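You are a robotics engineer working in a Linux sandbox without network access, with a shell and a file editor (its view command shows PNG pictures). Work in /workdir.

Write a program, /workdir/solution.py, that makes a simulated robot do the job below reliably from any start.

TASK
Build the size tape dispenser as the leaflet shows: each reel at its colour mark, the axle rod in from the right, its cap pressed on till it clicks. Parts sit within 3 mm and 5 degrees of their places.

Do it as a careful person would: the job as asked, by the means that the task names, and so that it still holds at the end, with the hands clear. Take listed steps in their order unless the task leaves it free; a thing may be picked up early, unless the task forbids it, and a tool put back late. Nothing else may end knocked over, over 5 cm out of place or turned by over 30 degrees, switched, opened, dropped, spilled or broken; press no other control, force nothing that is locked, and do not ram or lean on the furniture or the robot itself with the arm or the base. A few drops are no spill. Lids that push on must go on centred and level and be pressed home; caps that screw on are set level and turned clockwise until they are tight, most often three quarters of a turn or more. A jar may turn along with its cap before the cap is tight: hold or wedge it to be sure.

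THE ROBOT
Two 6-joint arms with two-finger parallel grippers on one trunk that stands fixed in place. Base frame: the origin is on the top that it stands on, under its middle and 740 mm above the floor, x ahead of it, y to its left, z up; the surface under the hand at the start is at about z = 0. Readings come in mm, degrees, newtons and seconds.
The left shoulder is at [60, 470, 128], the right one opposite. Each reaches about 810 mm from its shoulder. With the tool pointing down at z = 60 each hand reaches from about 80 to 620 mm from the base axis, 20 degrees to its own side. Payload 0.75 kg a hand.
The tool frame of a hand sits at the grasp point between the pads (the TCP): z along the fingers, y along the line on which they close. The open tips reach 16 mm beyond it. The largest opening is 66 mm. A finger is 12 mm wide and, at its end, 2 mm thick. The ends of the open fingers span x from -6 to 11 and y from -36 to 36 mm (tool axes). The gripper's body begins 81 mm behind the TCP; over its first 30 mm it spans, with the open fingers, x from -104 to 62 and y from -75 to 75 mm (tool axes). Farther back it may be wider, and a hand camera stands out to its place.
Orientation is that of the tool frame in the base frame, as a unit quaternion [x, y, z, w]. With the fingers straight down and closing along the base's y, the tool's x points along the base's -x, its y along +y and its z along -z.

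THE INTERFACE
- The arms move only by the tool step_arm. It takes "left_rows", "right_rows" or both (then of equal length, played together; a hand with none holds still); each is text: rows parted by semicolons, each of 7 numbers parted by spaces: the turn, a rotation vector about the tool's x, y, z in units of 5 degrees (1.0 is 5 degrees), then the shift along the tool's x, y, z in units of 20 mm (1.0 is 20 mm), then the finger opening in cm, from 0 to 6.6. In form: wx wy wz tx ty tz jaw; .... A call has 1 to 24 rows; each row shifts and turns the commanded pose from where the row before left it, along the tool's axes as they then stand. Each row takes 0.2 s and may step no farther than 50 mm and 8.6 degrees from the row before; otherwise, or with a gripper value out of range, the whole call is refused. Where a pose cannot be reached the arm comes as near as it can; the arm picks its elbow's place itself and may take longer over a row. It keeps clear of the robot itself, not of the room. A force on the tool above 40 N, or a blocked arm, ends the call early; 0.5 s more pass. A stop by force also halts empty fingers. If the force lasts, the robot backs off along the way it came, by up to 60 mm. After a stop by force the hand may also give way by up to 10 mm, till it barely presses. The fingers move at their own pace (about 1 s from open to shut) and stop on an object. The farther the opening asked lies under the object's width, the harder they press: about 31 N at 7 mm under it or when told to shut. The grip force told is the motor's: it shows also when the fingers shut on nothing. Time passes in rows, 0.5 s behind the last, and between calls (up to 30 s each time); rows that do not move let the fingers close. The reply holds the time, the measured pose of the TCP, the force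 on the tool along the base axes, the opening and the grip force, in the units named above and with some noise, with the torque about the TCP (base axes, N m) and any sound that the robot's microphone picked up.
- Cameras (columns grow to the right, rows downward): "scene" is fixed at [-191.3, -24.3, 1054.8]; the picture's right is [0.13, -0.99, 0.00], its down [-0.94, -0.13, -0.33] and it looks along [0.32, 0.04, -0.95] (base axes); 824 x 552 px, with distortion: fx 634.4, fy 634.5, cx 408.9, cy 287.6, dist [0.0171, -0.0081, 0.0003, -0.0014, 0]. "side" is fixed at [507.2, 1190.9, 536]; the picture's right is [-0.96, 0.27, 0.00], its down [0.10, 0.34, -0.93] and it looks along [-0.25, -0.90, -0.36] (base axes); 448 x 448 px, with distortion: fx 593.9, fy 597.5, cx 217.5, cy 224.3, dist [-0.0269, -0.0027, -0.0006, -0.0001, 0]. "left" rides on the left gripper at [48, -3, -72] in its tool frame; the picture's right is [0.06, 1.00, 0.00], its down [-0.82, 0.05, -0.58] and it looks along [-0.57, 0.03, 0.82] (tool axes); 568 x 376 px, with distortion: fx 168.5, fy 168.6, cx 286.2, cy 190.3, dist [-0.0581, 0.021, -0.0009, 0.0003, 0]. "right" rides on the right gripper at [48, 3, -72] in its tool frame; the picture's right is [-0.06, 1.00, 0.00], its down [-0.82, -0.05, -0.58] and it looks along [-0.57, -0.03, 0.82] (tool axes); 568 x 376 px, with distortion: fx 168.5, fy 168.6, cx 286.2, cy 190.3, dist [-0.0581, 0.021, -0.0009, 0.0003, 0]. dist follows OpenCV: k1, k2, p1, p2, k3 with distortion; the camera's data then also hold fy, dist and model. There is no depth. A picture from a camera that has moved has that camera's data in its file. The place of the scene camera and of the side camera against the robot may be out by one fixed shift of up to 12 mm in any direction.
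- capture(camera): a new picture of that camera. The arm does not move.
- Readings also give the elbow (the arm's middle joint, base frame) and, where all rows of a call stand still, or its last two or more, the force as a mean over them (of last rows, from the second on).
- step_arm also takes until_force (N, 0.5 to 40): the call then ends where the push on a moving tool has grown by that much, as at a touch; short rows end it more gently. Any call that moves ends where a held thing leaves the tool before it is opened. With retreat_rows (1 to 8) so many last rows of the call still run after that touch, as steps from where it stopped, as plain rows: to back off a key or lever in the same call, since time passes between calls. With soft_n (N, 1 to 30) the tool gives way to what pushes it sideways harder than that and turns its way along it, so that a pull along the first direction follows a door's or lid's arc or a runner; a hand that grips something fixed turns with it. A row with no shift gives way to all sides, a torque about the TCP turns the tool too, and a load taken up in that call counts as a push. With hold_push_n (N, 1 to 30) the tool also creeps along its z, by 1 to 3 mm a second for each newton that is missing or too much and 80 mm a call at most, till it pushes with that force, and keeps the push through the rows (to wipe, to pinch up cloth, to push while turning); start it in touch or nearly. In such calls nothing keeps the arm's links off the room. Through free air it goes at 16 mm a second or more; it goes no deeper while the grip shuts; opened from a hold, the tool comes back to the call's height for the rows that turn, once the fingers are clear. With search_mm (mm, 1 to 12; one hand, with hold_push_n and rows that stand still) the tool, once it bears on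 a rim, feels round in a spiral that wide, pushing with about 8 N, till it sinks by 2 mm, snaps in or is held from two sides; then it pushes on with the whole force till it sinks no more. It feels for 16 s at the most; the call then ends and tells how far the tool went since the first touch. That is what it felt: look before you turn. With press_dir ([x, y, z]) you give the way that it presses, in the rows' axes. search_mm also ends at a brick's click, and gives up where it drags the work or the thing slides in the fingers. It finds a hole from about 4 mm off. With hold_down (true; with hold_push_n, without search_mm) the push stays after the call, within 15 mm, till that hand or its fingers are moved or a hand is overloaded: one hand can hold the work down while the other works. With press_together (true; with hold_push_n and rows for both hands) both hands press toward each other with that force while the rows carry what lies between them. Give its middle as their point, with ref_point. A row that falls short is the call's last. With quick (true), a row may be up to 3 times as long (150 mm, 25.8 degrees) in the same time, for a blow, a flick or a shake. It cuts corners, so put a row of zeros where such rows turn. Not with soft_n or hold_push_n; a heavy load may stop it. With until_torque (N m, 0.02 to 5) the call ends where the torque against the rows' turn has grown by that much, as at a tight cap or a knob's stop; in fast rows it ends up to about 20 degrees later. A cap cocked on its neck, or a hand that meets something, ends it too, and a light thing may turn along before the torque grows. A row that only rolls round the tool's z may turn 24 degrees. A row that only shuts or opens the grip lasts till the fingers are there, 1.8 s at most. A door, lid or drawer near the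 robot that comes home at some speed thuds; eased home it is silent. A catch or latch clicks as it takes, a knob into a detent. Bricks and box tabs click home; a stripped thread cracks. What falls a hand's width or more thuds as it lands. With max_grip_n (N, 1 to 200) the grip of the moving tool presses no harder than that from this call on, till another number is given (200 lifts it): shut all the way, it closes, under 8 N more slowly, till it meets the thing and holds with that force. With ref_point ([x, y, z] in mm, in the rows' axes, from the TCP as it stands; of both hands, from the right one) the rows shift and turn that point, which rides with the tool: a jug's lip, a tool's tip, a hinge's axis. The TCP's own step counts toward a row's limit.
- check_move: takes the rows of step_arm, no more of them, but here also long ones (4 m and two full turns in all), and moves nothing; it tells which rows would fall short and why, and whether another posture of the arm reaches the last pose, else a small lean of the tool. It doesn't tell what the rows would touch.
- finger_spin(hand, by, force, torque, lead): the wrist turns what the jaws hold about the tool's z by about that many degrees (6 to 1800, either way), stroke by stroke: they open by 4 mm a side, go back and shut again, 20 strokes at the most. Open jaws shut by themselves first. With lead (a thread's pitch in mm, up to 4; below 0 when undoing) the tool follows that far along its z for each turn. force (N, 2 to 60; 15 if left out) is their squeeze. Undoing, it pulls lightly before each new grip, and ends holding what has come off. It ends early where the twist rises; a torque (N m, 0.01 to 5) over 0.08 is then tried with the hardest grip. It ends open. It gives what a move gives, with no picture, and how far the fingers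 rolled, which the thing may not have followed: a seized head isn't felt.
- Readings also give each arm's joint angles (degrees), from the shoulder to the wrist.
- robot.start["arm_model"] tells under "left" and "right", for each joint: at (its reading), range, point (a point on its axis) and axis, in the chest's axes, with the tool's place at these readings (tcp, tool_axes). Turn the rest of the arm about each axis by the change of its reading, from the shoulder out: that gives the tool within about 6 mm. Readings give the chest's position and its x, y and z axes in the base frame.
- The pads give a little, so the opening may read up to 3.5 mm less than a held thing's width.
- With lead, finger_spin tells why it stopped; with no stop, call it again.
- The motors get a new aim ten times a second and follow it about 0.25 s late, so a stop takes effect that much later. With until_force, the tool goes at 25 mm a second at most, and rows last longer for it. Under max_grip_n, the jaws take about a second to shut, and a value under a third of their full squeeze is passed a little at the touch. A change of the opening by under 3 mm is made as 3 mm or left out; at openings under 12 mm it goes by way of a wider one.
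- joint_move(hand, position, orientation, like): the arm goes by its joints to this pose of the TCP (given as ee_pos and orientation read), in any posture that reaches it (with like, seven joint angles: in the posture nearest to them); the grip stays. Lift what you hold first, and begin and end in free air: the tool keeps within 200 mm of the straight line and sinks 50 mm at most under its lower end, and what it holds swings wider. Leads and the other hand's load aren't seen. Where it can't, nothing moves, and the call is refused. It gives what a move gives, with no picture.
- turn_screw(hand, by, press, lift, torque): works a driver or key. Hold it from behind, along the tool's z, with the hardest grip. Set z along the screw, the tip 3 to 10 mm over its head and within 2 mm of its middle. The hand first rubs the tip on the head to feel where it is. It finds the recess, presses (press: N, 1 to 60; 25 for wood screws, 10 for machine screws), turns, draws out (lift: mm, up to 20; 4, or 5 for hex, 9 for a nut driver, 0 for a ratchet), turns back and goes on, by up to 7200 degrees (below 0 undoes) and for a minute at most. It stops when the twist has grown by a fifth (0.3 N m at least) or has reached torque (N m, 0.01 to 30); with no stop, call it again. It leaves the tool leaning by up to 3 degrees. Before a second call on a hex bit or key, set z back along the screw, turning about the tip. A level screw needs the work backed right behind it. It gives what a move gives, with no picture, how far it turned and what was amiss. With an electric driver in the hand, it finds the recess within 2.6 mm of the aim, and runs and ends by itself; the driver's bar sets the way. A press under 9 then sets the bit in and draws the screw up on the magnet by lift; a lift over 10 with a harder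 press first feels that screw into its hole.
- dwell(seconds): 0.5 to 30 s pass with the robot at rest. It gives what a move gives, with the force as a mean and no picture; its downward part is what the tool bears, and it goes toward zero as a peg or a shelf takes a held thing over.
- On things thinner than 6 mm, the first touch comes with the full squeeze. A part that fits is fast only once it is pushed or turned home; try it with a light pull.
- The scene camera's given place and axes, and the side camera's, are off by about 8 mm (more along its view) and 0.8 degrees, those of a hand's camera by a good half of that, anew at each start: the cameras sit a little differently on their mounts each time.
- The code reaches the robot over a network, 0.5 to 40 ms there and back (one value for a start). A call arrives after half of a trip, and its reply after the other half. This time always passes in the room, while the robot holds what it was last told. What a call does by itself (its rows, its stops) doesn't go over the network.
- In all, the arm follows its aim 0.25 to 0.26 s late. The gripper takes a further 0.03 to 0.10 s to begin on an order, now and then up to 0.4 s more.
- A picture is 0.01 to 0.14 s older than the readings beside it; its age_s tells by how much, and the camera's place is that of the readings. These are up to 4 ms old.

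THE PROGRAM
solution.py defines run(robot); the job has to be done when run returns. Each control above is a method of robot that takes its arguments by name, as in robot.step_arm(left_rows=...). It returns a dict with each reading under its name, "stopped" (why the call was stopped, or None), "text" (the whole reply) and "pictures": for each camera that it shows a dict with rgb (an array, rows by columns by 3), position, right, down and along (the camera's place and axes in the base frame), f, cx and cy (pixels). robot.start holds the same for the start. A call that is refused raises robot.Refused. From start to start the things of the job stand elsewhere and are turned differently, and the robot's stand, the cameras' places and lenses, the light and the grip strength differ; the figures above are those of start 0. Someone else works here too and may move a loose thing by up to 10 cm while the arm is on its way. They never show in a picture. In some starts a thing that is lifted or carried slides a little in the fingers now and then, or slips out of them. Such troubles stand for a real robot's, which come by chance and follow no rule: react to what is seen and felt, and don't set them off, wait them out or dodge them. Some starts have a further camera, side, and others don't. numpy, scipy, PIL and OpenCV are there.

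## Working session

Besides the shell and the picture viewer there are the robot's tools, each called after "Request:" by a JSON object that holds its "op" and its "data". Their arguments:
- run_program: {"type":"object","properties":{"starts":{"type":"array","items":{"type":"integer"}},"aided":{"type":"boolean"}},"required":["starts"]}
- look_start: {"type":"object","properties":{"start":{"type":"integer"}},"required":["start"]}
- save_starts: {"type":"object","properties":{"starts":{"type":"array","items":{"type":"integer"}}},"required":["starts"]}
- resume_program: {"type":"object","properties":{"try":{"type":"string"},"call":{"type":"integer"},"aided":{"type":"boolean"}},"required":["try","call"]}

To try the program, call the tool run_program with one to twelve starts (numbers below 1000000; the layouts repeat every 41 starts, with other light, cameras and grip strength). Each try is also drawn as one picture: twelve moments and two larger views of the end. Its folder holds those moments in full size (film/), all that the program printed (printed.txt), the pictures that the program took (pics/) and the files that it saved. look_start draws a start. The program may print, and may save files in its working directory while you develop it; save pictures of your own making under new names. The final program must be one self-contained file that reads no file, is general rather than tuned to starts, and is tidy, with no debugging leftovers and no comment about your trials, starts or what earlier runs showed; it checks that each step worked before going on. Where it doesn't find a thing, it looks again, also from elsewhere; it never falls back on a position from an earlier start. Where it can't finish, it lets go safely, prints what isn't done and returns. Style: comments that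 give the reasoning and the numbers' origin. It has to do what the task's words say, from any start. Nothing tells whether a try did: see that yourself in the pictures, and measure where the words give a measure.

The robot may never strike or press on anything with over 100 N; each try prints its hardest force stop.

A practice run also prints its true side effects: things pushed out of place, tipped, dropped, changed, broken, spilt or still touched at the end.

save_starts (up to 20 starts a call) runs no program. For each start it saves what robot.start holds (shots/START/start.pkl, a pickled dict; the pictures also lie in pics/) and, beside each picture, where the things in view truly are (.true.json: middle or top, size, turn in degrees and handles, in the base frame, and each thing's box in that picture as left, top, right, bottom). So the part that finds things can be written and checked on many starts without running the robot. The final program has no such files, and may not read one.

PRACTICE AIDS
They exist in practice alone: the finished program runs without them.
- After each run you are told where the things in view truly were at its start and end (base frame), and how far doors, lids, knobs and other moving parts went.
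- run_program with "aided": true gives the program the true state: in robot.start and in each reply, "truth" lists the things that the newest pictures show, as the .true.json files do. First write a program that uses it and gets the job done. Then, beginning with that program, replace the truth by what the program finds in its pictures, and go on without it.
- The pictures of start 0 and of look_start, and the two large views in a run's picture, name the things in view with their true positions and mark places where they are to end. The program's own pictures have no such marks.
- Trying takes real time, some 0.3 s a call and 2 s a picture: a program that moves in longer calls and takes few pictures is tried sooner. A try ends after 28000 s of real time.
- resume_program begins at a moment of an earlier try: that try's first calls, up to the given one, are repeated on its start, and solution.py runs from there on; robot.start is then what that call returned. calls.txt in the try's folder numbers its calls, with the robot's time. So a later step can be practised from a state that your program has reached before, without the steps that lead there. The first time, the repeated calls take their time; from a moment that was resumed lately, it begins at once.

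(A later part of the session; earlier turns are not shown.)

```bash
cd /workdir; cat src/10_geometry.py src/30_shapes.py src/40_hand.py
```

```text
from itertools import product

import cv2
import numpy as np
from scipy.optimize import least_squares, linear_sum_assignment
from scipy.spatial.transform import Rotation

# ---------------------------------------------------------------------------
# Poses (4 x 4, mm and degrees)
# ---------------------------------------------------------------------------

norm = np.linalg.norm
inv = np.linalg.inv


def unit(v):
    v = np.asarray(v, float)
    return v / np.maximum(norm(v, axis=-1, keepdims=True), 1e-9)


def pose(position=(0, 0, 0), axes=None):
    T = np.eye(4)
    T[:3, 3] = position
    if axes is not None:
        T[:3, :3] = axes
    return T


def shift(x=0.0, y=0.0, z=0.0):
    return pose((x, y, z))


def turn(axis, degrees):
    return pose(axes=Rotation.from_euler(axis, degrees, degrees=True).as_matrix())


def step_pose(v):
    """The pose of a shift v[:3] and a rotation vector v[3:]."""
    return pose(v[:3], Rotation.from_rotvec(np.radians(v[3:6])).as_matrix())


def pose_step(T):
    """The inverse of step_pose."""
    return np.r_[T[:3, 3], np.degrees(Rotation.from_matrix(T[:3, :3]).as_rotvec())]


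def apply(T, points):
    return np.asarray(points, float) @ T[:3, :3].T + T[:3, 3]


def yaw_of(T):
    return np.degrees(np.arctan2(T[1, 0], T[0, 0]))


def angle_between(a, b):
    return np.degrees(np.arccos(np.clip(unit(a) @ unit(b), -1, 1)))


def between(A, B, share):
    """The pose that lies this share of the straight way from A to B."""
    return A @ step_pose(share * pose_step(inv(A) @ B))


def level_pose(x, y, yaw):
    return shift(x, y) @ turn('z', yaw)


def flattened(T):
    return level_pose(T[0, 3], T[1, 3], yaw_of(T))


def spun(T, toward):
    """T turned about its own y till its z points as nearly as can be toward a direction."""
    x, _, z = np.asarray(toward, float) @ T[:3, :3]
    return T @ turn('y', np.degrees(np.arctan2(x, z)))


UP = np.array([0.0, 0.0, 1.0])
# Fingers straight down, closing along y.
DOWN = pose(axes=np.diag([-1.0, 1.0, -1.0]))

# ---------------------------------------------------------------------------
# The arms' links, from robot.start['arm_model'] with all joints turned to zero.
# Joints: waist, shoulder, elbow, forearm roll, wrist pitch, wrist roll.
# ---------------------------------------------------------------------------

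UPPER_ARM, FOREARM, HAND = np.array([59.55, 0.0, 300.0]), 300.0, 199.8
JOINT_LOW = np.array([-175, -104, 2, -175, -105, -175.0])
JOINT_HIGH = np.array([175, 70, 178, 175, 126, 175.0])


def joint_frames(shoulder, q):
    """The frames behind each joint, and the tool's last."""
    frames, T = [], pose(shoulder)
    links = (np.zeros(3), np.zeros(3), UPPER_ARM, np.zeros(3), (0, 0, FOREARM), np.zeros(3))
    for link, about_y, a in zip(links, (0, 1, 1, 0, 1, 0), np.radians(q)):
        c, s = np.cos(a), np.sin(a)
        T = T @ pose(link, [[c, 0, s], [0, 1, 0], [-s, 0, c]] if about_y else [[c, -s, 0], [s, c, 0], [0, 0, 1]])
        frames.append(T)
    return frames + [T @ shift(z=HAND)]


def forward(shoulder, q):
    return joint_frames(shoulder, q)[-1]


def backward(shoulder, T, near=None):
    """Joint angles for a tool pose, with the elbow up; out of reach, the arm is straight.

    Of the wrist's two postures it takes the one nearer to the angles near, else the usual one.
    """
    wrist = T[:3, 3] - HAND * T[:3, 2] - shoulder
    upper, crook = norm(UPPER_ARM), np.arctan2(UPPER_ARM[0], UPPER_ARM[2])
    bend = np.arccos(np.clip((wrist @ wrist - upper ** 2 - FOREARM ** 2) / (2 * upper * FOREARM), -1, 1))
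    lean = np.arctan2(norm(wrist[:2]), wrist[2]) - np.arctan2(FOREARM * np.sin(bend), upper + FOREARM * np.cos(bend))
    q = np.degrees([np.arctan2(wrist[1], wrist[0]), lean - crook, bend + crook])
    R = (turn('z', q[0]) @ turn('y', q[1] + q[2]))[:3, :3].T @ T[:3, :3]
    angles = np.degrees([np.arctan2(R[1, 2], R[0, 2]), np.arccos(np.clip(R[2, 2], -1, 1)),
                         np.arctan2(R[2, 1], -R[2, 0])])
    flipped = (angles * [1, -1, 1] + [0, 180, 0] + 720) % 360 - 180
    if near is not None and norm(flipped - near[3:]) < norm(angles - near[3:]):
        angles = flipped
    return np.r_[q, angles]


def jacobian(shoulder, q):
    """How the TCP shifts (mm) and turns (degrees), in the room's axes, per degree of each joint."""
    frames = joint_frames(shoulder, q)
    axes = np.array([F[:3, 1 if about_y else 2] for F, about_y in zip(frames, (0, 1, 1, 0, 1, 0))])
    levers = np.array([frames[-1][:3, 3] - F[:3, 3] for F in frames[:6]])
    return np.c_[np.radians(np.cross(axes, levers)), axes].T


# ---------------------------------------------------------------------------
# The parts, as measured in close pictures. In each part's own axes y runs along
# the dispenser (to the left), x away from the colour marks and z up.
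# ---------------------------------------------------------------------------

COLOURS = ('red', 'yellow', 'green', 'blue')
SLOTS = (-84, -42, 0, 42, 84)           # y of the base's slots, and of the holder's
BAYS = (63, 21, -21, -63)               # y of the colour marks and their reels
RESTS = (-115, -77, -39)                # y of the rod and the rollers on the board
AXLE_X, AXLE_Z = 4.0, 50.4              # the line of the dividers' holes, in the base's axes
FACE = 87.0                             # y of the outer dividers' outer faces, either way
NOTCHES, NOTCH_Z = (41, -33), 77.2      # where the rollers lie
KNOB, TIP = -42.0, 146.0                # y of the face of the rod's knob, and of its tip
KNOB_END = KNOB - 18.1


def spans(start, cuts, half_width, end):
    """What is left between start and end when a gap is cut about each of cuts."""
    return np.r_[start, np.add.outer(cuts, [-half_width, half_width]).ravel(), end].reshape(-1, 2)


def make_base(colours):
    """Five slots between two rims, and for each reel a colour mark and a pair of ribs."""
    floor, deck, rim, chamfer = 10.5, 20.9, 22.0, 0.2
    x0, x1, whole = AXLE_X - 51.3, AXLE_X + 51.3, (-110, 110)
    s = Shape().box((-64, 64), whole, (0, floor - 0.1), 'walnut')
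    s.box((-64, x0 - chamfer), whole, (floor, rim), 'walnut').box((x1 + chamfer, 64), whole, (floor, rim), 'walnut')
    s.box((x0 - chamfer, x0), whole, (floor, deck), 'walnut', None)
    s.box((x1, x1 + chamfer), whole, (floor, deck), 'walnut', None)
    for y0, y1 in spans(-110, SLOTS, 3.3, 110):
        s.box((x0, x1), (y0, y1), (floor, deck - chamfer), 'walnut', None)
        s.box((x0, x1), (y0 + chamfer * (y0 > -110), y1 - chamfer * (y1 < 110)), (deck - chamfer, deck), 'walnut', None)
    for y in whole:
        s.line((x0, y, deck), (x1, y, deck))
    for y in SLOTS:
        s.box((x0, x1), (y - 3.3, y + 3.3), (floor - 0.1, deck - chamfer), 'groove')
    for colour, y in zip(colours, BAYS):
        s.box((-62.6, -49.3), (y - 16.5, y + 16.5), (rim, rim + 0.02), colour, 2.0)
        for x in (AXLE_X - 20.65, AXLE_X + 20.65):
            s.box((x - 3.25, x + 3.25), (y - 14.9, y + 14.9), (deck, 27), 'walnut')
    return s


def make_divider():
    """About the middle of its countersunk hole; two notches in its top."""
    faces, notch_floor, top, chamfer = (-3, 3), 22.9, 35.0, 2.1
    s = Shape().box((-50, 50), faces, (-40, notch_floor), 'ply', 2.0)
    for x0, x1 in spans(-50, (-37, 37), 4.35, 50):
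        s.box((x0, x1), faces, (notch_floor, top - chamfer), 'ply', None)
        s.box((x0 + chamfer, x1 - chamfer), faces, (top - chamfer, top), 'ply', None)
        for y in faces:
            s.line((x0 + chamfer, y, top), (x1 - chamfer, y, top), 2.0)
            for x in (x0, x1):
                s.line((x, y, notch_floor), (x, y, top - chamfer), 2.0)
        for x in (x0, x1):
            s.line((x, -3, top - chamfer), (x, 3, top - chamfer), 1.5)
    return s.round(6.15, (-3.02, 3.02), 'hole')


def make_holder():
    """A plate with two slotted rails, in which the dividers stand at first."""
    s = Shape().box((-55, 55), (-110, 110), (0, 5), 'rack')
    for ys in spans(-105, SLOTS, 3.3, 105):
        for x in (-30, 30):
            s.box((x - 6.15, x + 6.15), ys, (5, 18.3), 'rack')
    return s


def make_board():
    """With two notched rests for the rollers and the rod."""
    s = Shape().box((-114.8, 114.8), (-139.6, 139.6), (0, 8), 'board', 4.0)
    for ys in spans(-133.6, RESTS, 5, -21):
        for x in (-60, 60):
            s.box((x - 4.8, x + 4.8), ys, (8, 26), 'board')
    return s


def make_reel(colour):
    s = Shape().round(28, (-12, -10.05), colour).round(28, (10.05, 12), colour)
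    return s.round(26.7, (-10.05, 10.05), 'tape').round(10.8, (-12.02, 12.02), 'hole')


def make_cap():
    """Its opening faces -y; its closed end is chamfered."""
    s = Shape().round(10.95, (-10, 8), 'orange', spacing=1.2).round(9, (8, 10), 'orange', spacing=None)
    return s.round(9, (10, 10.02), 'orange', spacing=1.2)


def make_rod(steel=2.0, chamfers=1.0):
    """About the point where it is gripped, just clear of the rest that it lies on.
    Without a spacing of their samples, the steel's or the chamfers' edges are not looked for."""
    s = Shape().round(11.85, (KNOB_END + 1.2, KNOB - 1.2), 'knob', spacing=1.2)
    if chamfers:
        s.round(10.65, (KNOB_END, KNOB), 'knob', spacing=chamfers)
    s.round(3.9, (KNOB - 1.2, TIP - 11), 'steel', spacing=steel)
    return s.round(2.5, (TIP - 11, TIP), 'steel', spacing=steel)


def make_roller():
    s = Shape().round(7.8, (-99.9, -90.3), 'brass').round(7.8, (90.3, 99.9), 'brass')
    return s.round(3.9, (-90.3, 90.3), 'brass')


BASE, DIVIDER, HOLDER, BOARD = make_base(COLOURS), make_divider(), make_holder(), make_board()
CAP, ROD, ROLLER = make_cap(), make_rod(), make_roller()
# From near by, the steel mirrors what is about it and only the knob shows well; from above, its chamfers shine.
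HELD_ROD, THREADED_ROD = make_rod(None), make_rod(None, None)
REELS = {colour: make_reel(colour) for colour in COLOURS}
# The room that the leaflet (A3) and its stand take up, about the middle of its lower edge,
# with 8 mm more for the doubt in its place.
LEAFLET = Shape().box((-8, 170), (-218, 218), (-8, 305), 'table', None)
LYING = turn('x', 90)       # a reel or the cap with its axis upright


def read_marks(pictures):
    """The colours of the marks from left to right, from pictures placed in the base's axes."""
    # Beside the lettering, at both ends of each mark.
    points = np.array([[(x, y + side, 22) for x in (-59, -56, -53) for side in (-14, 14)] for y in BAYS], float)
    votes = 0
    for pic in pictures:
        uv = pic.project(points)
        tints = pic.sample(uv, pic.tints())
        votes = votes + np.array([(likeness(tints, colour) * pic.shows(uv)).sum(1) for colour in COLOURS])
    return [COLOURS[i] for i in linear_sum_assignment(-votes.T)[1]]


def find_leaflet(pic):
    """The pose of the leaflet, which leans back by 27 degrees, by the pattern of its eight drawings."""
    y, z = (v.ravel() for v in np.meshgrid(np.arange(-225, 226, 10.0), np.arange(-15, 240, 15.0)))
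    dark = 0.3 * ((np.abs(y) > 210) | (z < 0))
    for y0, z0, half_height, depth in ((148, 200, 18, 1), (48, 195, 25, 0.4), (-52, 197, 25, 0.4), (-152, 197, 22, 0.3),
                                       (130, 50, 35, 0.3), (48, 65, 25, 0.4), (-52, 72, 24, 0.9), (-152, 72, 29, 1)):
        dark[np.hypot((y - y0) / 46, (z - z0) / half_height) < 1] = depth
    sheet, light = np.c_[0 * y, y, z], cv2.GaussianBlur(pic.tints()[..., 0], (0, 0), 2.0)
    places = np.stack(np.meshgrid(np.arange(380, 581, 5), np.arange(-180, 201, 5), [0]), -1).reshape(-1, 1, 3)
    found = []
    for yaw in (-5, 0, 5):
        lean = turn('z', yaw) @ turn('y', 27)
        uv = pic.project(places + apply(lean, sheet))
        shown = pic.shows(uv)
        a, b = (shown * (v - (shown * v).sum(1, keepdims=True) / (shown.sum(1, keepdims=True) + 1e-6))
                for v in (-pic.sample(uv, light), dark))
        score = (unit(a) * unit(b)).sum(1) * shown.mean(1) ** 0.25
        found.append((score.max(), shift(*places[score.argmax(), 0]) @ lean))
    return max(found, key=lambda entry: entry[0])[1]


# ---------------------------------------------------------------------------
# The hand. Its camera sits up to 10 mm from its stated place, so it is placed
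# anew by the outlines of the fingers, which it always sees.
# ---------------------------------------------------------------------------

OPEN = 66.0
# The cameras' mean poses in their tools' axes, as steps.
MOUNTS = dict(left=(46.9, -2.9, -71.8, -28.06, -26.45, 83.62), right=(46.9, 2.9, -71.8, -26.86, -28.55, 90.21))
# Straight pieces of a finger's outline, measured in pictures (tool axes, y from its pad):
# the two ends, how many samples, the way to the bright side, the least opening that shows it.
FINGER_OUTLINE = (((6.17, 0.06, 16.3), (-1.6, -0.02, 15.52), 5, (0, -1, 0), 0),
                  ((-1.9, 0.16, 14.45), (-23.04, 5.87, -44.8), 24, (0, -1, 0), 0),
                  ((8.39, 1.68, 16.3), (15.81, 17.96, -20.98), 16, (1, 0, 0.3), 0),
                  ((9.41, 6.34, -40.69), (7.38, 5.55, -30.58), 6, (-1, 0, 0), 50),
                  ((15.57, 7.81, -55.54), (7.58, 7.71, -55.56), 8, (0, 0, 1), 35),
                  ((10.14, 6.47, -43.25), (14.81, 7.08, -48.26), 8, (-1, 0, -1), 35))
# A finger's cross-sections from tip to root: z, least and greatest x, inner and outer y.
FINGER = np.array([(16, -3, 9, 0, 2), (8, -5, 10, 0, 5.5), (0, -7.5, 12, 0, 9), (-10, -11, 14, 1, 13.5),
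                   (-21, -15, 16, 2, 18), (-35, -20, 20, 4, 24), (-50, -25, 24, 6, 40), (-66, -25, 24, 6, 42)])
# The rest of the hand as boxes: rail, camera, bracket and motor.
HAND_BOXES = (((-26, 26), (-75, 75), (-111, -81)), ((30, 62), (-16, 16), (-100, -70)),
              ((-104, -26), (-26, 26), (-135, -86)), ((-32, 32), (-38, 38), (-200, -111)))
HAND_BODY = np.concatenate([Shape().box(*bounds, 'black', 18.0).points for bounds in HAND_BOXES])


def hand_shape(gap):
    s = Shape()
    for (z1, *thin), (z0, *thick) in zip(FINGER, FINGER[1:]):
        x0, x1, y0, y1 = np.mean([thin, thick], 0)
        s.box((x0, x1), (gap / 2 + y0, gap / 2 + y1), (z0, z1), 'black', None)
        s.box((x0, x1), (-gap / 2 - y1, -gap / 2 - y0), (z0, z1), 'black', None)
    for bounds in HAND_BOXES:
        s.box(*bounds, 'black', None)
    return s


def hand_points(gap):
    """Points all over the hand, for judging its clearance."""
    fingers = [(x, side * (gap / 2 + y), z) for z, x0, x1, y0, y1 in FINGER
               for x in (x0, (x0 + x1) / 2, x1) for y in (y0, y1) for side in (-1, 1)]
    return np.r_[fingers, HAND_BODY]


def finger_samples(gap):
    """Points on both fingers' outlines, the outline's direction there and the way to the bright side."""
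    samples = [(np.multiply((p + (0, gap / 2, 0), unit(np.subtract(b, a)), bright), (1, side, 1)))
               for side in (-1, 1) for a, b, n, bright, least in FINGER_OUTLINE if gap >= least
               for p in np.linspace(a, b, n)]
    return np.array(samples).transpose(1, 0, 2)


def find_mount(pictures, usual):
    """The camera's pose in the tool's axes, from pictures that show the empty fingers."""
    def outline(pic, mount):
        points, tangents, bright = finger_samples(pic.gap)
        uv, ahead, aside = (pic.pixels(apply(inv(mount), p))
                            for p in (points, points + 0.1 * tangents, points + 0.1 * bright))
        across = unit(ahead - uv)[:, ::-1] * [-1, 1]
        return points, uv, across * np.sign(((aside - uv) * across).sum(1))[:, None]

    def mount_at(x):
        return shift(*x[:3]) @ usual @ step_pose(np.r_[0, 0, 0, x[3:]])

    # First every whole millimetre within 12 mm, for the darkest fingers on the brightest ground.
    shifts = np.stack(np.meshgrid(*[np.arange(-12, 12.1)] * 3), -1).reshape(-1, 3)
    score = 0
    for pic in pictures[:3]:
        points, _, across = outline(pic, usual)
        uv = pic.pixels(apply(inv(usual), points[::2] - shifts[:, None]))
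        light = np.log(cv2.GaussianBlur(pic.features[..., 0], (0, 0), 1.5) + 8)
        step = pic.sample(uv + 3 * across[::2], light) - pic.sample(uv - 3 * across[::2], light)
        score = score + np.clip(step, -1, 0.7).sum(1)
    x = np.r_[shifts[score.argmax()], 0, 0, 0]
    stiffness = np.array([5, 5, 5, 0.3, 0.3, 0.3]) ** -2
    for reach in (5, 4, 3, 2, 1.5, 1.5):
        H, pull = np.diag(stiffness), -stiffness * x
        for pic in pictures:
            _, uv, across = outline(pic, mount_at(x))
            offset, weight = nearest_edges(pic, uv, across, np.tile([50.0, 0, 0], (len(uv), 1)), reach)
            weight = weight / (1 + (offset / max(reach / 3, 0.4)) ** 2) ** 2 * 4 / len(pictures)
            J = np.array([((outline(pic, mount_at(x + 0.01 * e))[1] - uv) * across).sum(1) * 100 for e in np.eye(6)])
            H, pull = H + (J * weight) @ J.T, pull + (J * weight) @ offset
        x = x + np.linalg.solve(H, pull)
    return mount_at(x)


def finger_mask(pic, mount):
    """The pixels that the fingers cover: all below these two lines and outward of them."""
    mask = np.zeros((pic.height, pic.width), np.uint8)
    for side in (-1, 1):
        for corners, drop in (([(17.4, 21, -27.5), (8, 0.5, 16.8), (-2.3, 0, 15.8), (-25.6, 6.5, -52.5), (-18, 8, -70)], 60),
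                              ([(23, 60, -41), (23, 6, -41), (-18, 8, -70)], 0)):
            line = np.concatenate([np.linspace(a, b, 8) for a, b in zip(corners, corners[1:])])
            uv = pic.pixels(apply(inv(mount), (line + (0, pic.gap / 2, 0)) * (1, side, 1)))
            far = pic.width / 2 + 500 * side
            uv = np.r_[[[far, uv[0, 1] + drop]], uv, [[uv[-1, 0], 600], [far, 600]]]
            cv2.fillPoly(mask, [np.round(uv).astype(np.int32)], 1)
    return cv2.dilate(mask, np.ones((7, 7), np.uint8)) > 0
```

```bash
cd /workdir; cat src/50_arm.py src/60_setup.py src/90_run.py
```

```text
# ---------------------------------------------------------------------------
# One arm. Its readings are off by a fixed angle in each joint and a fixed shift,
# which calibrate() finds; all poses given to it or taken from it are true ones.
# ---------------------------------------------------------------------------

class Trouble(Exception):
    """A step did not go as planned."""


# N m per radian, from presses on the table.
STIFFNESS = np.array([80, 280, 250, 50, 45, 15.0])


class Arm:
    def __init__(self, robot, side):
        self.robot, self.side = robot, side
        self.sign = 1 if side == 'left' else -1
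        self.shoulder = np.array([60.0, 470.0 * self.sign, 128.0])
        self.errors, self.drag = np.zeros(9), np.ones(6)
        self.mount = step_pose(MOUNTS[side])
        self.heard, self.least_gap = [], 0.0
        self.read(robot.start)
        self.aim, self.bent, self.jaw = self.q.copy(), np.zeros(6), OPEN
        # Out of the other arm's way and out of the scene camera's view.
        self.rest = shift(290, 490 * self.sign, 210) @ DOWN

    def read(self, reply):
        """Takes the joint angles from a reply, refined by the TCP's pose, which has more digits."""
        def get(name):
            return np.array(reply[self.side + '_' + name], float)

        # The third of the seven angles is no joint; the left arm counts its turns the other way.
        q = get('joint angles')[[0, 1, 3, 4, 5, 6]] * [-self.sign, 1, 1, -self.sign, 1, -self.sign]
        T = forward(self.shoulder, q)
        tilt = Rotation.from_quat(get('orientation')) * Rotation.from_matrix(T[:3, :3]).inv()
        off = np.r_[get('ee_pos') - T[:3, 3], np.degrees(tilt.as_rotvec())]
        J, trust = jacobian(self.shoulder, q), np.array([1, 1, 1, 2, 2, 2.0])
        self.q = q + np.linalg.solve((J.T * trust) @ J + 4 * np.eye(6), (J.T * trust) @ off)
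        self.gap, self.force = float(get('finger_gap')), get('ft_force')
        self.reply = reply
        if reply.get('heard'):
            self.heard.append(str(reply['heard']))

    def pose_at(self, q, errors=None):
        errors = self.errors if errors is None else errors
        return forward(self.shoulder + errors[6:], q + errors[:6])

    @property
    def T(self):
        return self.pose_at(self.q)

    def joints_for(self, T, near=None):
        return backward(self.shoulder + self.errors[6:], T, near) - self.errors[:6]

    def room(self, T):
        """How easily the arm takes this pose, roughly in degrees to spare; below 0 it cannot.

        An elbow under 32 degrees is nearly straight and cannot be placed finely, and a
        wrist bent by under 12 degrees has to whirl its forearm about for small turns.
        """
        q = self.joints_for(T)
        return min((q - JOINT_LOW).min() - 6, (JOINT_HIGH - q).min() - 6, q[2] - 32, q[4] - 12)

    def friction(self):
        """How far each joint rests short of its aim, in degrees, as slow sweeps show it.
        At the shoulder and the elbow it grows with the arm's overhang."""
        overhang = np.clip(self.q[1], -10, 50) + 10
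        return self.drag * [0.25, 0.26 + 0.012 * overhang, 0.32 + 0.003 * overhang, 0.08, 0.08, 0.2]

    def rows(self, aims):
        """The rows that take the commanded pose through these joint angles."""
        poses = [forward(self.shoulder, q) for q in [self.aim] + list(aims)]
        steps = [pose_step(inv(A) @ B) for A, B in zip(poses, poses[1:])]
        return ';'.join(' '.join('%.5f' % v for v in np.r_[s[3:] / 5, s[:3] / 20, self.jaw / 10]) for s in steps)

    def send(self, aims, **options):
        for i in range(0, len(aims), 24):
            part = aims[i:i + 24]
            self.read(self.robot.step_arm(**{self.side + '_rows': self.rows(part)}, **options))
            self.aim = part[-1]
            if self.reply['stopped']:
                self.aim, self.bent = self.q.copy(), np.zeros(6)
                raise Trouble('the %s arm was stopped: %s' % (self.side, self.reply['stopped']))
            if self.gap < self.least_gap:
                raise Trouble('the %s hand has lost its load' % self.side)

    def bend(self, force, point):
        """How far to aim each joint past its angle for a point (tool axes) to push with this force.
        Aiming the tool straight into what it touches would make it slide off sideways."""
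        J = jacobian(self.shoulder, self.q)
        lever = self.T[:3, :3] @ np.asarray(point, float)
        torques = np.degrees((J[:3].T + np.cross(np.radians(J[3:].T), lever)) @ force) / 1000
        return np.degrees(torques / STIFFNESS)

    def aims(self, path, bend):
        """The aims for a path of joint angles: each lies past its angle by the friction, in the
        way that the joint moves, and by a bend that grows or fades along the path."""
        friction, before = self.friction(), self.q + self.bent
        lead, aims = np.clip(self.aim - before, -friction, friction), []
        for q in path + np.linspace(self.bent, bend, len(path) + 1)[1:]:
            lead, before = np.clip(lead + 5 * (q - before), -friction, friction), q
            aims.append(q + lead)
        self.bent = bend
        return aims

    def follow(self, path, touching=False, **options):
        friction, start = self.friction(), self.q
        first, aims = np.clip(self.aim - self.bent - start, -friction, friction), self.aims(path, np.zeros(6))
        self.send(self.thinned(aims), **options)
        if not touching:
            lead = aims[-1] - path[-1]
            # The robot does not tell its aim, so in free air it is reckoned anew from where the
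            # joints came to rest. One that turned about and fell short has more friction than thought.
            turned = (first * lead < -0.8 * friction ** 2) & (np.abs(path[-1] - start) > 1)
            short = np.clip((path[-1] - self.q) / (2 * lead + 1e-9), -0.6, 0.6)
            self.drag[:3] = np.clip(self.drag * (1 + 0.2 * short * turned), 0.6, 2.0)[:3]
            self.aim = self.q + lead
            if norm((self.pose_at(path[-1]) - self.T)[:3, 3]) > 20:
                raise Trouble('the %s arm did not get where it was sent' % self.side)

    def thinned(self, aims):
        """The same way with more steps wherever one is longer than a row may be."""
        result = []
        for a, b in zip([self.aim] + aims, aims):
            step = pose_step(inv(forward(self.shoulder, a)) @ forward(self.shoulder, b))
            n = int(max(norm(step[:3]) / 42, norm(step[3:]) / 7.6)) + 1
            result += list(np.linspace(a, b, n + 1)[1:])
        return result

    def line(self, T, pace=30.0, about=(0, 0, 0), **options):
        """Straight to T, at pace mm a row at most; the point about (tool axes) goes straight."""
        start, end, path = self.T @ shift(*about), T @ shift(*about), [self.q]
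        step = pose_step(inv(start) @ end)
        n = int(max(norm(step[:3]), 4.3 * norm(step[3:])) / pace) + 1
        for i in range(n):
            P = between(start, end, (i + 1) / n) @ inv(shift(*about))
            path.append(self.joints_for(P, path[-1]))
            if norm((self.pose_at(path[-1]) - P)[:3, 3]) > 1 or path[-1][2] < 18:
                raise Trouble('the %s arm cannot reach %s' % (self.side, P[:3, 3].round()))
        self.follow(path[1:], **options)

    def pressing(self, T, force, point, rows):
        """The aims for going to T, a short way off, while a push builds up."""
        return self.aims(np.linspace(self.q, self.joints_for(T, self.q), rows + 1)[1:], self.bend(force, point))

    def press(self, T, force, point):
        self.send(self.pressing(T, force, point, 3))

    def miss(self, T, points, way):
        """How far the points (tool axes) lie from where T puts them; along way it counts less."""
        off = apply(self.T, points) - apply(T, points)
        return norm(off - 0.6 * np.outer(off @ way, way), axis=1).max()

    def settle(self, T, tolerance=0.8, points=((0, 0, 0),), way=UP, tries=8):
        """Corrects till the miss is within tolerance. Each move scatters by nearly a
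        millimetre, so the tolerance is eased a little with every try."""
        for attempt in range(tries):
            if self.miss(T, points, way) < tolerance * (1 + 0.1 * attempt) \
                    and norm(pose_step(inv(self.T) @ T)[3:]) < 1.2:
                break
            self.line(T)
        return self.miss(T, points, way)

    def way(self, start, T, floor, points=((0, 0, 0),)):
        """Joint angles from start to the pose T, lifted where one of the points (tool axes)
        would sag below floor: on such a way the hand tilts, and a long load dips."""
        def lowest(P):
            return apply(P, points)[:, 2].min()

        end = self.joints_for(T)
        poses = [self.pose_at(q) for q in np.linspace(start, end, 13)]
        steps = np.array([pose_step(inv(A) @ B) for A, B in zip(poses, poses[1:])])
        n = int(12 * max(norm(steps[:, :3], axis=1).max() / 36, norm(steps[:, 3:], axis=1).max() / 7)) + 2
        floor, path = min(floor, lowest(T), lowest(poses[0])), []
        for share in np.linspace(0, 1, n + 1)[1:]:
            q = start + (end - start) * (share - 0.06 * np.sin(2 * np.pi * share))
            P = self.pose_at(q)
            path.append(self.joints_for(shift(z=floor - lowest(P)) @ P, q) if lowest(P) < floor else q)
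        return path

    def swing(self, T, floor):
        self.follow(self.way(self.q, T, floor))

    def raised(self, T, height):
        """T lifted to height, and drawn toward the shoulder if it is out of reach there."""
        return self.within_reach(shift(z=max(height - T[2, 3], 0)) @ T)

    def within_reach(self, T):
        for _ in range(60):
            if self.joints_for(T)[2] > 26:
                break
            T = shift(*4 * unit((self.shoulder - T[:3, 3])[:2])) @ T
        return T

    def grip(self, jaw):
        self.jaw, self.least_gap = float(np.clip(jaw, 0, OPEN)), 0.0
        self.send([self.aim])

    def picture(self):
        self.read(self.robot.dwell(seconds=0.5))
        pic = Picture(self.robot.capture(camera=self.side)['pictures'][self.side])
        pic.q, pic.gap = self.q, self.gap
        return self.place(pic)

    def place(self, pic):
        """Puts a picture of this hand's camera where the arm was when it was taken."""
        pic.tool = self.pose_at(pic.q)
        pic.pivot, pic.T = pic.tool.copy(), pic.tool @ self.mount
        pic.blind = finger_mask(pic, self.mount)
        return pic

    def view_of(self, point, facing, distance):
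        """The pose that shows point from distance, in the part of the picture clear of the fingers."""
        sight = self.mount[:3, 3] + distance * unit([-0.25, 0, 0.97])
        return self.within_reach(pose(np.asarray(point) - facing[:3, :3] @ sight, facing[:3, :3]))


# ---------------------------------------------------------------------------
# Calibration: both hands look at the base from several sides.
# ---------------------------------------------------------------------------

# For the left hand: turn about the upright, pitch, sideways lean, distance and opening.
CALIBRATION_VIEWS = ((0, 0, -10, 210, OPEN), (0, 15, -25, 150, 40), (30, -20, 0, 160, OPEN),
                     (-45, 0, 0, 140, 52), (-90, -30, 0, 150, OPEN), (-120, 10, 0, 150, 40),
                     (-80, 20, 0, 140, OPEN), (0, -15, -20, 140, OPEN))


def solve_errors(arms, views, base):
    """The arms' errors and the base's pose that explain the views best, and the worst miss in mm."""
    usual = np.tile([1.5, 0.6, 0.6, 3.0, 1.2, 2.0, 3.0, 3.0, 3.0], 2)

    def misses(x):
        return [pose_step(inv(level_pose(*x[18:]) @ camera @ inv(arm.mount))
                          @ arm.pose_at(q, x[9 * arms.index(arm):][:9])) for arm, q, camera, _ in views]

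    def residuals(x):
        return np.concatenate([trust @ miss for (_, _, _, trust), miss in zip(views, misses(x))] + [x[:18] / usual])

    x = np.r_[arms[0].errors, arms[1].errors, base[0, 3], base[1, 3], yaw_of(base)]
    x = least_squares(residuals, x, loss='soft_l1', f_scale=2.0).x
    arms[0].errors, arms[1].errors = x[:9], x[9:18]
    return level_pose(*x[18:]), norm(np.array(misses(x))[:, :3], axis=1).max()


def calibrate(arms, base):
    """Finds the cameras' mounts and the arms' errors. Gives the base's pose and its marks' colours."""
    views, marks, failures = [], [], 0
    for arm in arms:
        pictures = []
        for yaw, pitch, lean, distance, jaw in CALIBRATION_VIEWS:
            facing = turn('x', lean * arm.sign) @ turn('z', yaw * arm.sign) @ turn('y', pitch) @ DOWN
            T = arm.view_of(apply(base, (0, 20 * arm.sign, 20)), facing, distance)
            arm.jaw = jaw
            # 112 mm clears the dividers in their holder even while the arm is still uncertain.
            arm.swing(arm.raised(T, 112 if abs(T[1, 3] - base[1, 3]) > 75 else 85), 112)
            pic = arm.picture()
            pictures.append(pic)
            if len(pictures) in (1, 3, len(CALIBRATION_VIEWS)):
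                for old in pictures:
                    old.blind[:] = False
                arm.mount = find_mount(pictures, step_pose(MOUNTS[arm.side]))
                arm.place(pic)
            known = sum(view[0] is arm for view in views)
            doubt = np.array([6, 6, 6, 3, 3, 3.0]) / (1 + min(known, 2))
            body = Body(BASE, base)
            if known == 0:
                for _, seen in spot(pic, BASE, base, 21, 130, range(-20, 21, 4), 3.0, 1):
                    pic.move(base @ inv(seen))
            pic.sigma = doubt
            search(pic, [body])
            fit([pic], [body], (4, 3, 2, 1.5))
            trace('calib', pic, [body])
            if body.seen > 150 and body.match > 0.55:
                noise = pic.covariance + np.diag([0.3, 0.3, 0.3, 0.12, 0.12, 0.12]) ** 2
                views.append((arm, pic.q, inv(base) @ pic.T, np.linalg.cholesky(inv(noise)).T))
                marks.append(pic)
                pic.move(inv(base))
                base, worst = solve_errors(arms, views, base)
                failures += 2 * (worst > 4)
            else:
                failures += 1
            if failures > 2:
                raise Trouble('the views of the base do not agree, as if it had been moved')
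        arm.swing(arm.rest, 150)
        note('calibrated', arm.side, len(views), worst, arm.errors, arm.mount[:3, 3], base[:2, 3], yaw_of(base))
    return base, read_marks(marks)


# ---------------------------------------------------------------------------
# The whole job: each step is checked by sight, and tried again where it failed
# ---------------------------------------------------------------------------

# For each kind of part: how far off its check looks for it, and how far off it may be seen (mm and
# degrees). The limits leave the measurement's own error inside the 3 mm and 5 degrees that are asked
# for; where slots and holes hold a part, they only have to tell a seated part from one that is not.
CHECKS = dict(divider=(IN_SLOT, (2.5, 3.5, 2.8, 5.5, 2.5, 3)),
              reel=(ON_RIBS, (2.5, 1.8, 3, 4, 180, 4)),
              rod=((0.5, 3, 0.3, 0.2, 0, 0.2), (3, 6.5, 3, 3, 180, 3)),
              cap=((1, 3, 1, 2, 0, 2), (3, 2, 3, 6, 180, 6)),
              roller=(LAID_IN, (2, 2.2, 4, 3, 180, 3)))
MOST_TRIES = 6


class Job(Assembly):
    def steps(self):
        """The parts in the leaflet's order, each with its place and the step that puts it there."""
        reels = [self.reels[colour] for colour in self.colours]
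        # The reels rest on their ribs and the rod in its holes, a little under the holes' middle.
        yield from ((part, shift(AXLE_X, y, AXLE_Z), self.seat_divider) for part, y in zip(self.dividers, SLOTS))
        yield from ((part, shift(AXLE_X, y, AXLE_Z - 0.4), self.seat_reel) for part, y in zip(reels, BAYS))
        yield self.rod, shift(AXLE_X, -FACE - KNOB, AXLE_Z - 0.4), self.seat_rod
        yield self.cap, shift(AXLE_X, FACE + 11.7, AXLE_Z - 0.5), self.seat_cap
        yield from ((part, shift(x, 0, NOTCH_Z), self.seat_roller) for part, x in zip(self.rollers, NOTCHES))

    def inspect(self, part, kind):
        """Looks at a part in the base from above, and if it is not seen, from up to two other places."""
        x, y = part.place[:2, 3]
        # A divider and the two ends are seen from the side; a reel's faces show best edge on.
        sides = dict(divider=(y + 45, y - 45), reel=(y,), rod=(-FACE - 35,), cap=(FACE + 35,), roller=(0,))[kind]
        views = [(self.strain(arm, T) + norm((T - arm.T)[:3, 3]) / 100 + ((lean - 18) / 35) ** 2, arm, T)
                 for arm in self.arms for y in sides for lean in (0, 18, 36)
                 for T in [self.base.T @ shift(x + 8, y, OVERHEAD + 20) @ turn('y', -lean) @ DOWN]]
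        for cost, arm, T in sorted(views, key=lambda view: view[0])[:3]:
            if cost < np.inf:
                self.use(arm)
                arm.jaw = OPEN
                self.travel(arm, T)
                if self.see(arm, self.base, part, CHECKS[kind][0]):
                    return True
        return False

    def sits(self, part, spare=0.0):
        """Whether a part is seen in its place, with some millimetres to spare along the base."""
        kind = part.name.split()[-1]
        seen = self.inspect(part, kind)
        offset = self.offset(part)
        note('check', part.name, seen, offset)
        part.near = seen and norm(offset[:3]) < 7
        if not seen and part is self.rod:
            # Any other part is taken hold of next, which tells whether it is there.
            part.lose()
            raise Trouble('the rod is not in its holes')
        if not seen or (np.abs(offset) + [0, spare, 0, 0, 0, 0] > CHECKS[kind][1]).any():
            return False
        part.put(self.base.T @ shift(y=offset[1] * (kind != 'divider')) @ part.place, self.base)
        return True

    def seat(self, part, step):
        """Does a step, and again while the part is only a little off: the arm scatters by a millimetre."""
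        if part.on is self.base and self.sits(part):
            return
        for spare in (0.5, 0.5, 0.3, 0.0):
            step(part)
            if part is self.cap:
                # The rod can drag a reel along, and the rollers will shut the reels in.
                for reel in self.reels.values():
                    reel.seated = False
            if self.sits(part, spare):
                return
            if not part.near:
                break
        raise Trouble('the %s does not sit right' % part.name)

    def back_off(self, arm):
        """After a trouble: sees what the hand still holds, and frees it from what it touches."""
        arm.read(self.robot.dwell(seconds=1.5))
        load = self.load(arm)
        if load is not None and arm.gap < load.width / 2:
            note('DROPPED', load.name, load.T[:3, 3])
            load.lose()
            arm.grip(30)
        elif load is None and arm.jaw == 0 and arm.gap > 3:
            arm.grip(arm.gap + 14)
        elif load in (self.rod, self.cap):
            x, y, z = self.offset(load)[:3]
            out = 25 - y if load is self.cap else -20 - FULL - y
            if np.hypot(x, z) < 15 and out * arm.sign > 0:
                arm.line(shift(*out * self.base.T[:3, 1]) @ arm.T, 6, touching=True)

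    def build(self):
        tries, troubled = {}, True
        while True:
            part = None
            try:
                if troubled:
                    for arm in self.arms:
                        self.back_off(arm)
                    self.survey()
                    troubled = False
                steps = []
                for other, other.place, step in self.steps():
                    if not other.seated and tries.get(other, 0) < MOST_TRIES:
                        steps.append((other, step))
                if not steps:
                    return
                # What is in a hand comes first.
                part, step = min(steps, key=lambda entry: entry[0].on not in self.arms)
                for needed in (self.base, part, part.on):
                    if getattr(needed, 'lost', False):
                        raise Trouble('the %s is nowhere to be seen' % needed.name)
                self.seat(part, step)
                part.seated = True
                checkpoint(self, part.name.split()[0])
            except (Trouble, self.robot.Refused) as trouble:
                note('TROUBLE', trouble)
                tries[part], troubled = tries.get(part, 0) + 1, True
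                # A part that is all but in its place does not hold up the rest; any other would.
                nearly = part is not None and part.on is self.base and part.near
                if tries[part] >= MOST_TRIES and not nearly:
                    raise
                # Whatever went wrong may have upset what was done before.
                for other in self.parts:
                    other.seated = False

    def finish(self):
        """Lays down what the hands still hold, and takes them out of the way."""
        for arm in self.arms:
            try:
                self.back_off(arm)
                load = self.load(arm)
                if load is not None:
                    self.set_down(arm, load, (200, 230 * arm.sign))
                    self.lift(arm, 40)
                self.park(arm)
            except (Trouble, self.robot.Refused) as trouble:
                print('The %s hand could not be put away: %s.' % (arm.side, trouble))


def run(robot):
    job = Job(robot)
    try:
        job.build()
    except (Trouble, robot.Refused) as trouble:
        print('Giving up: %s.' % trouble)
    job.finish()
    undone = [part.name for part in job.parts if part.width and not part.seated]
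    print('Not seen in place: %s.' % ', '.join(undone) if undone else 'The dispenser is built.')
```

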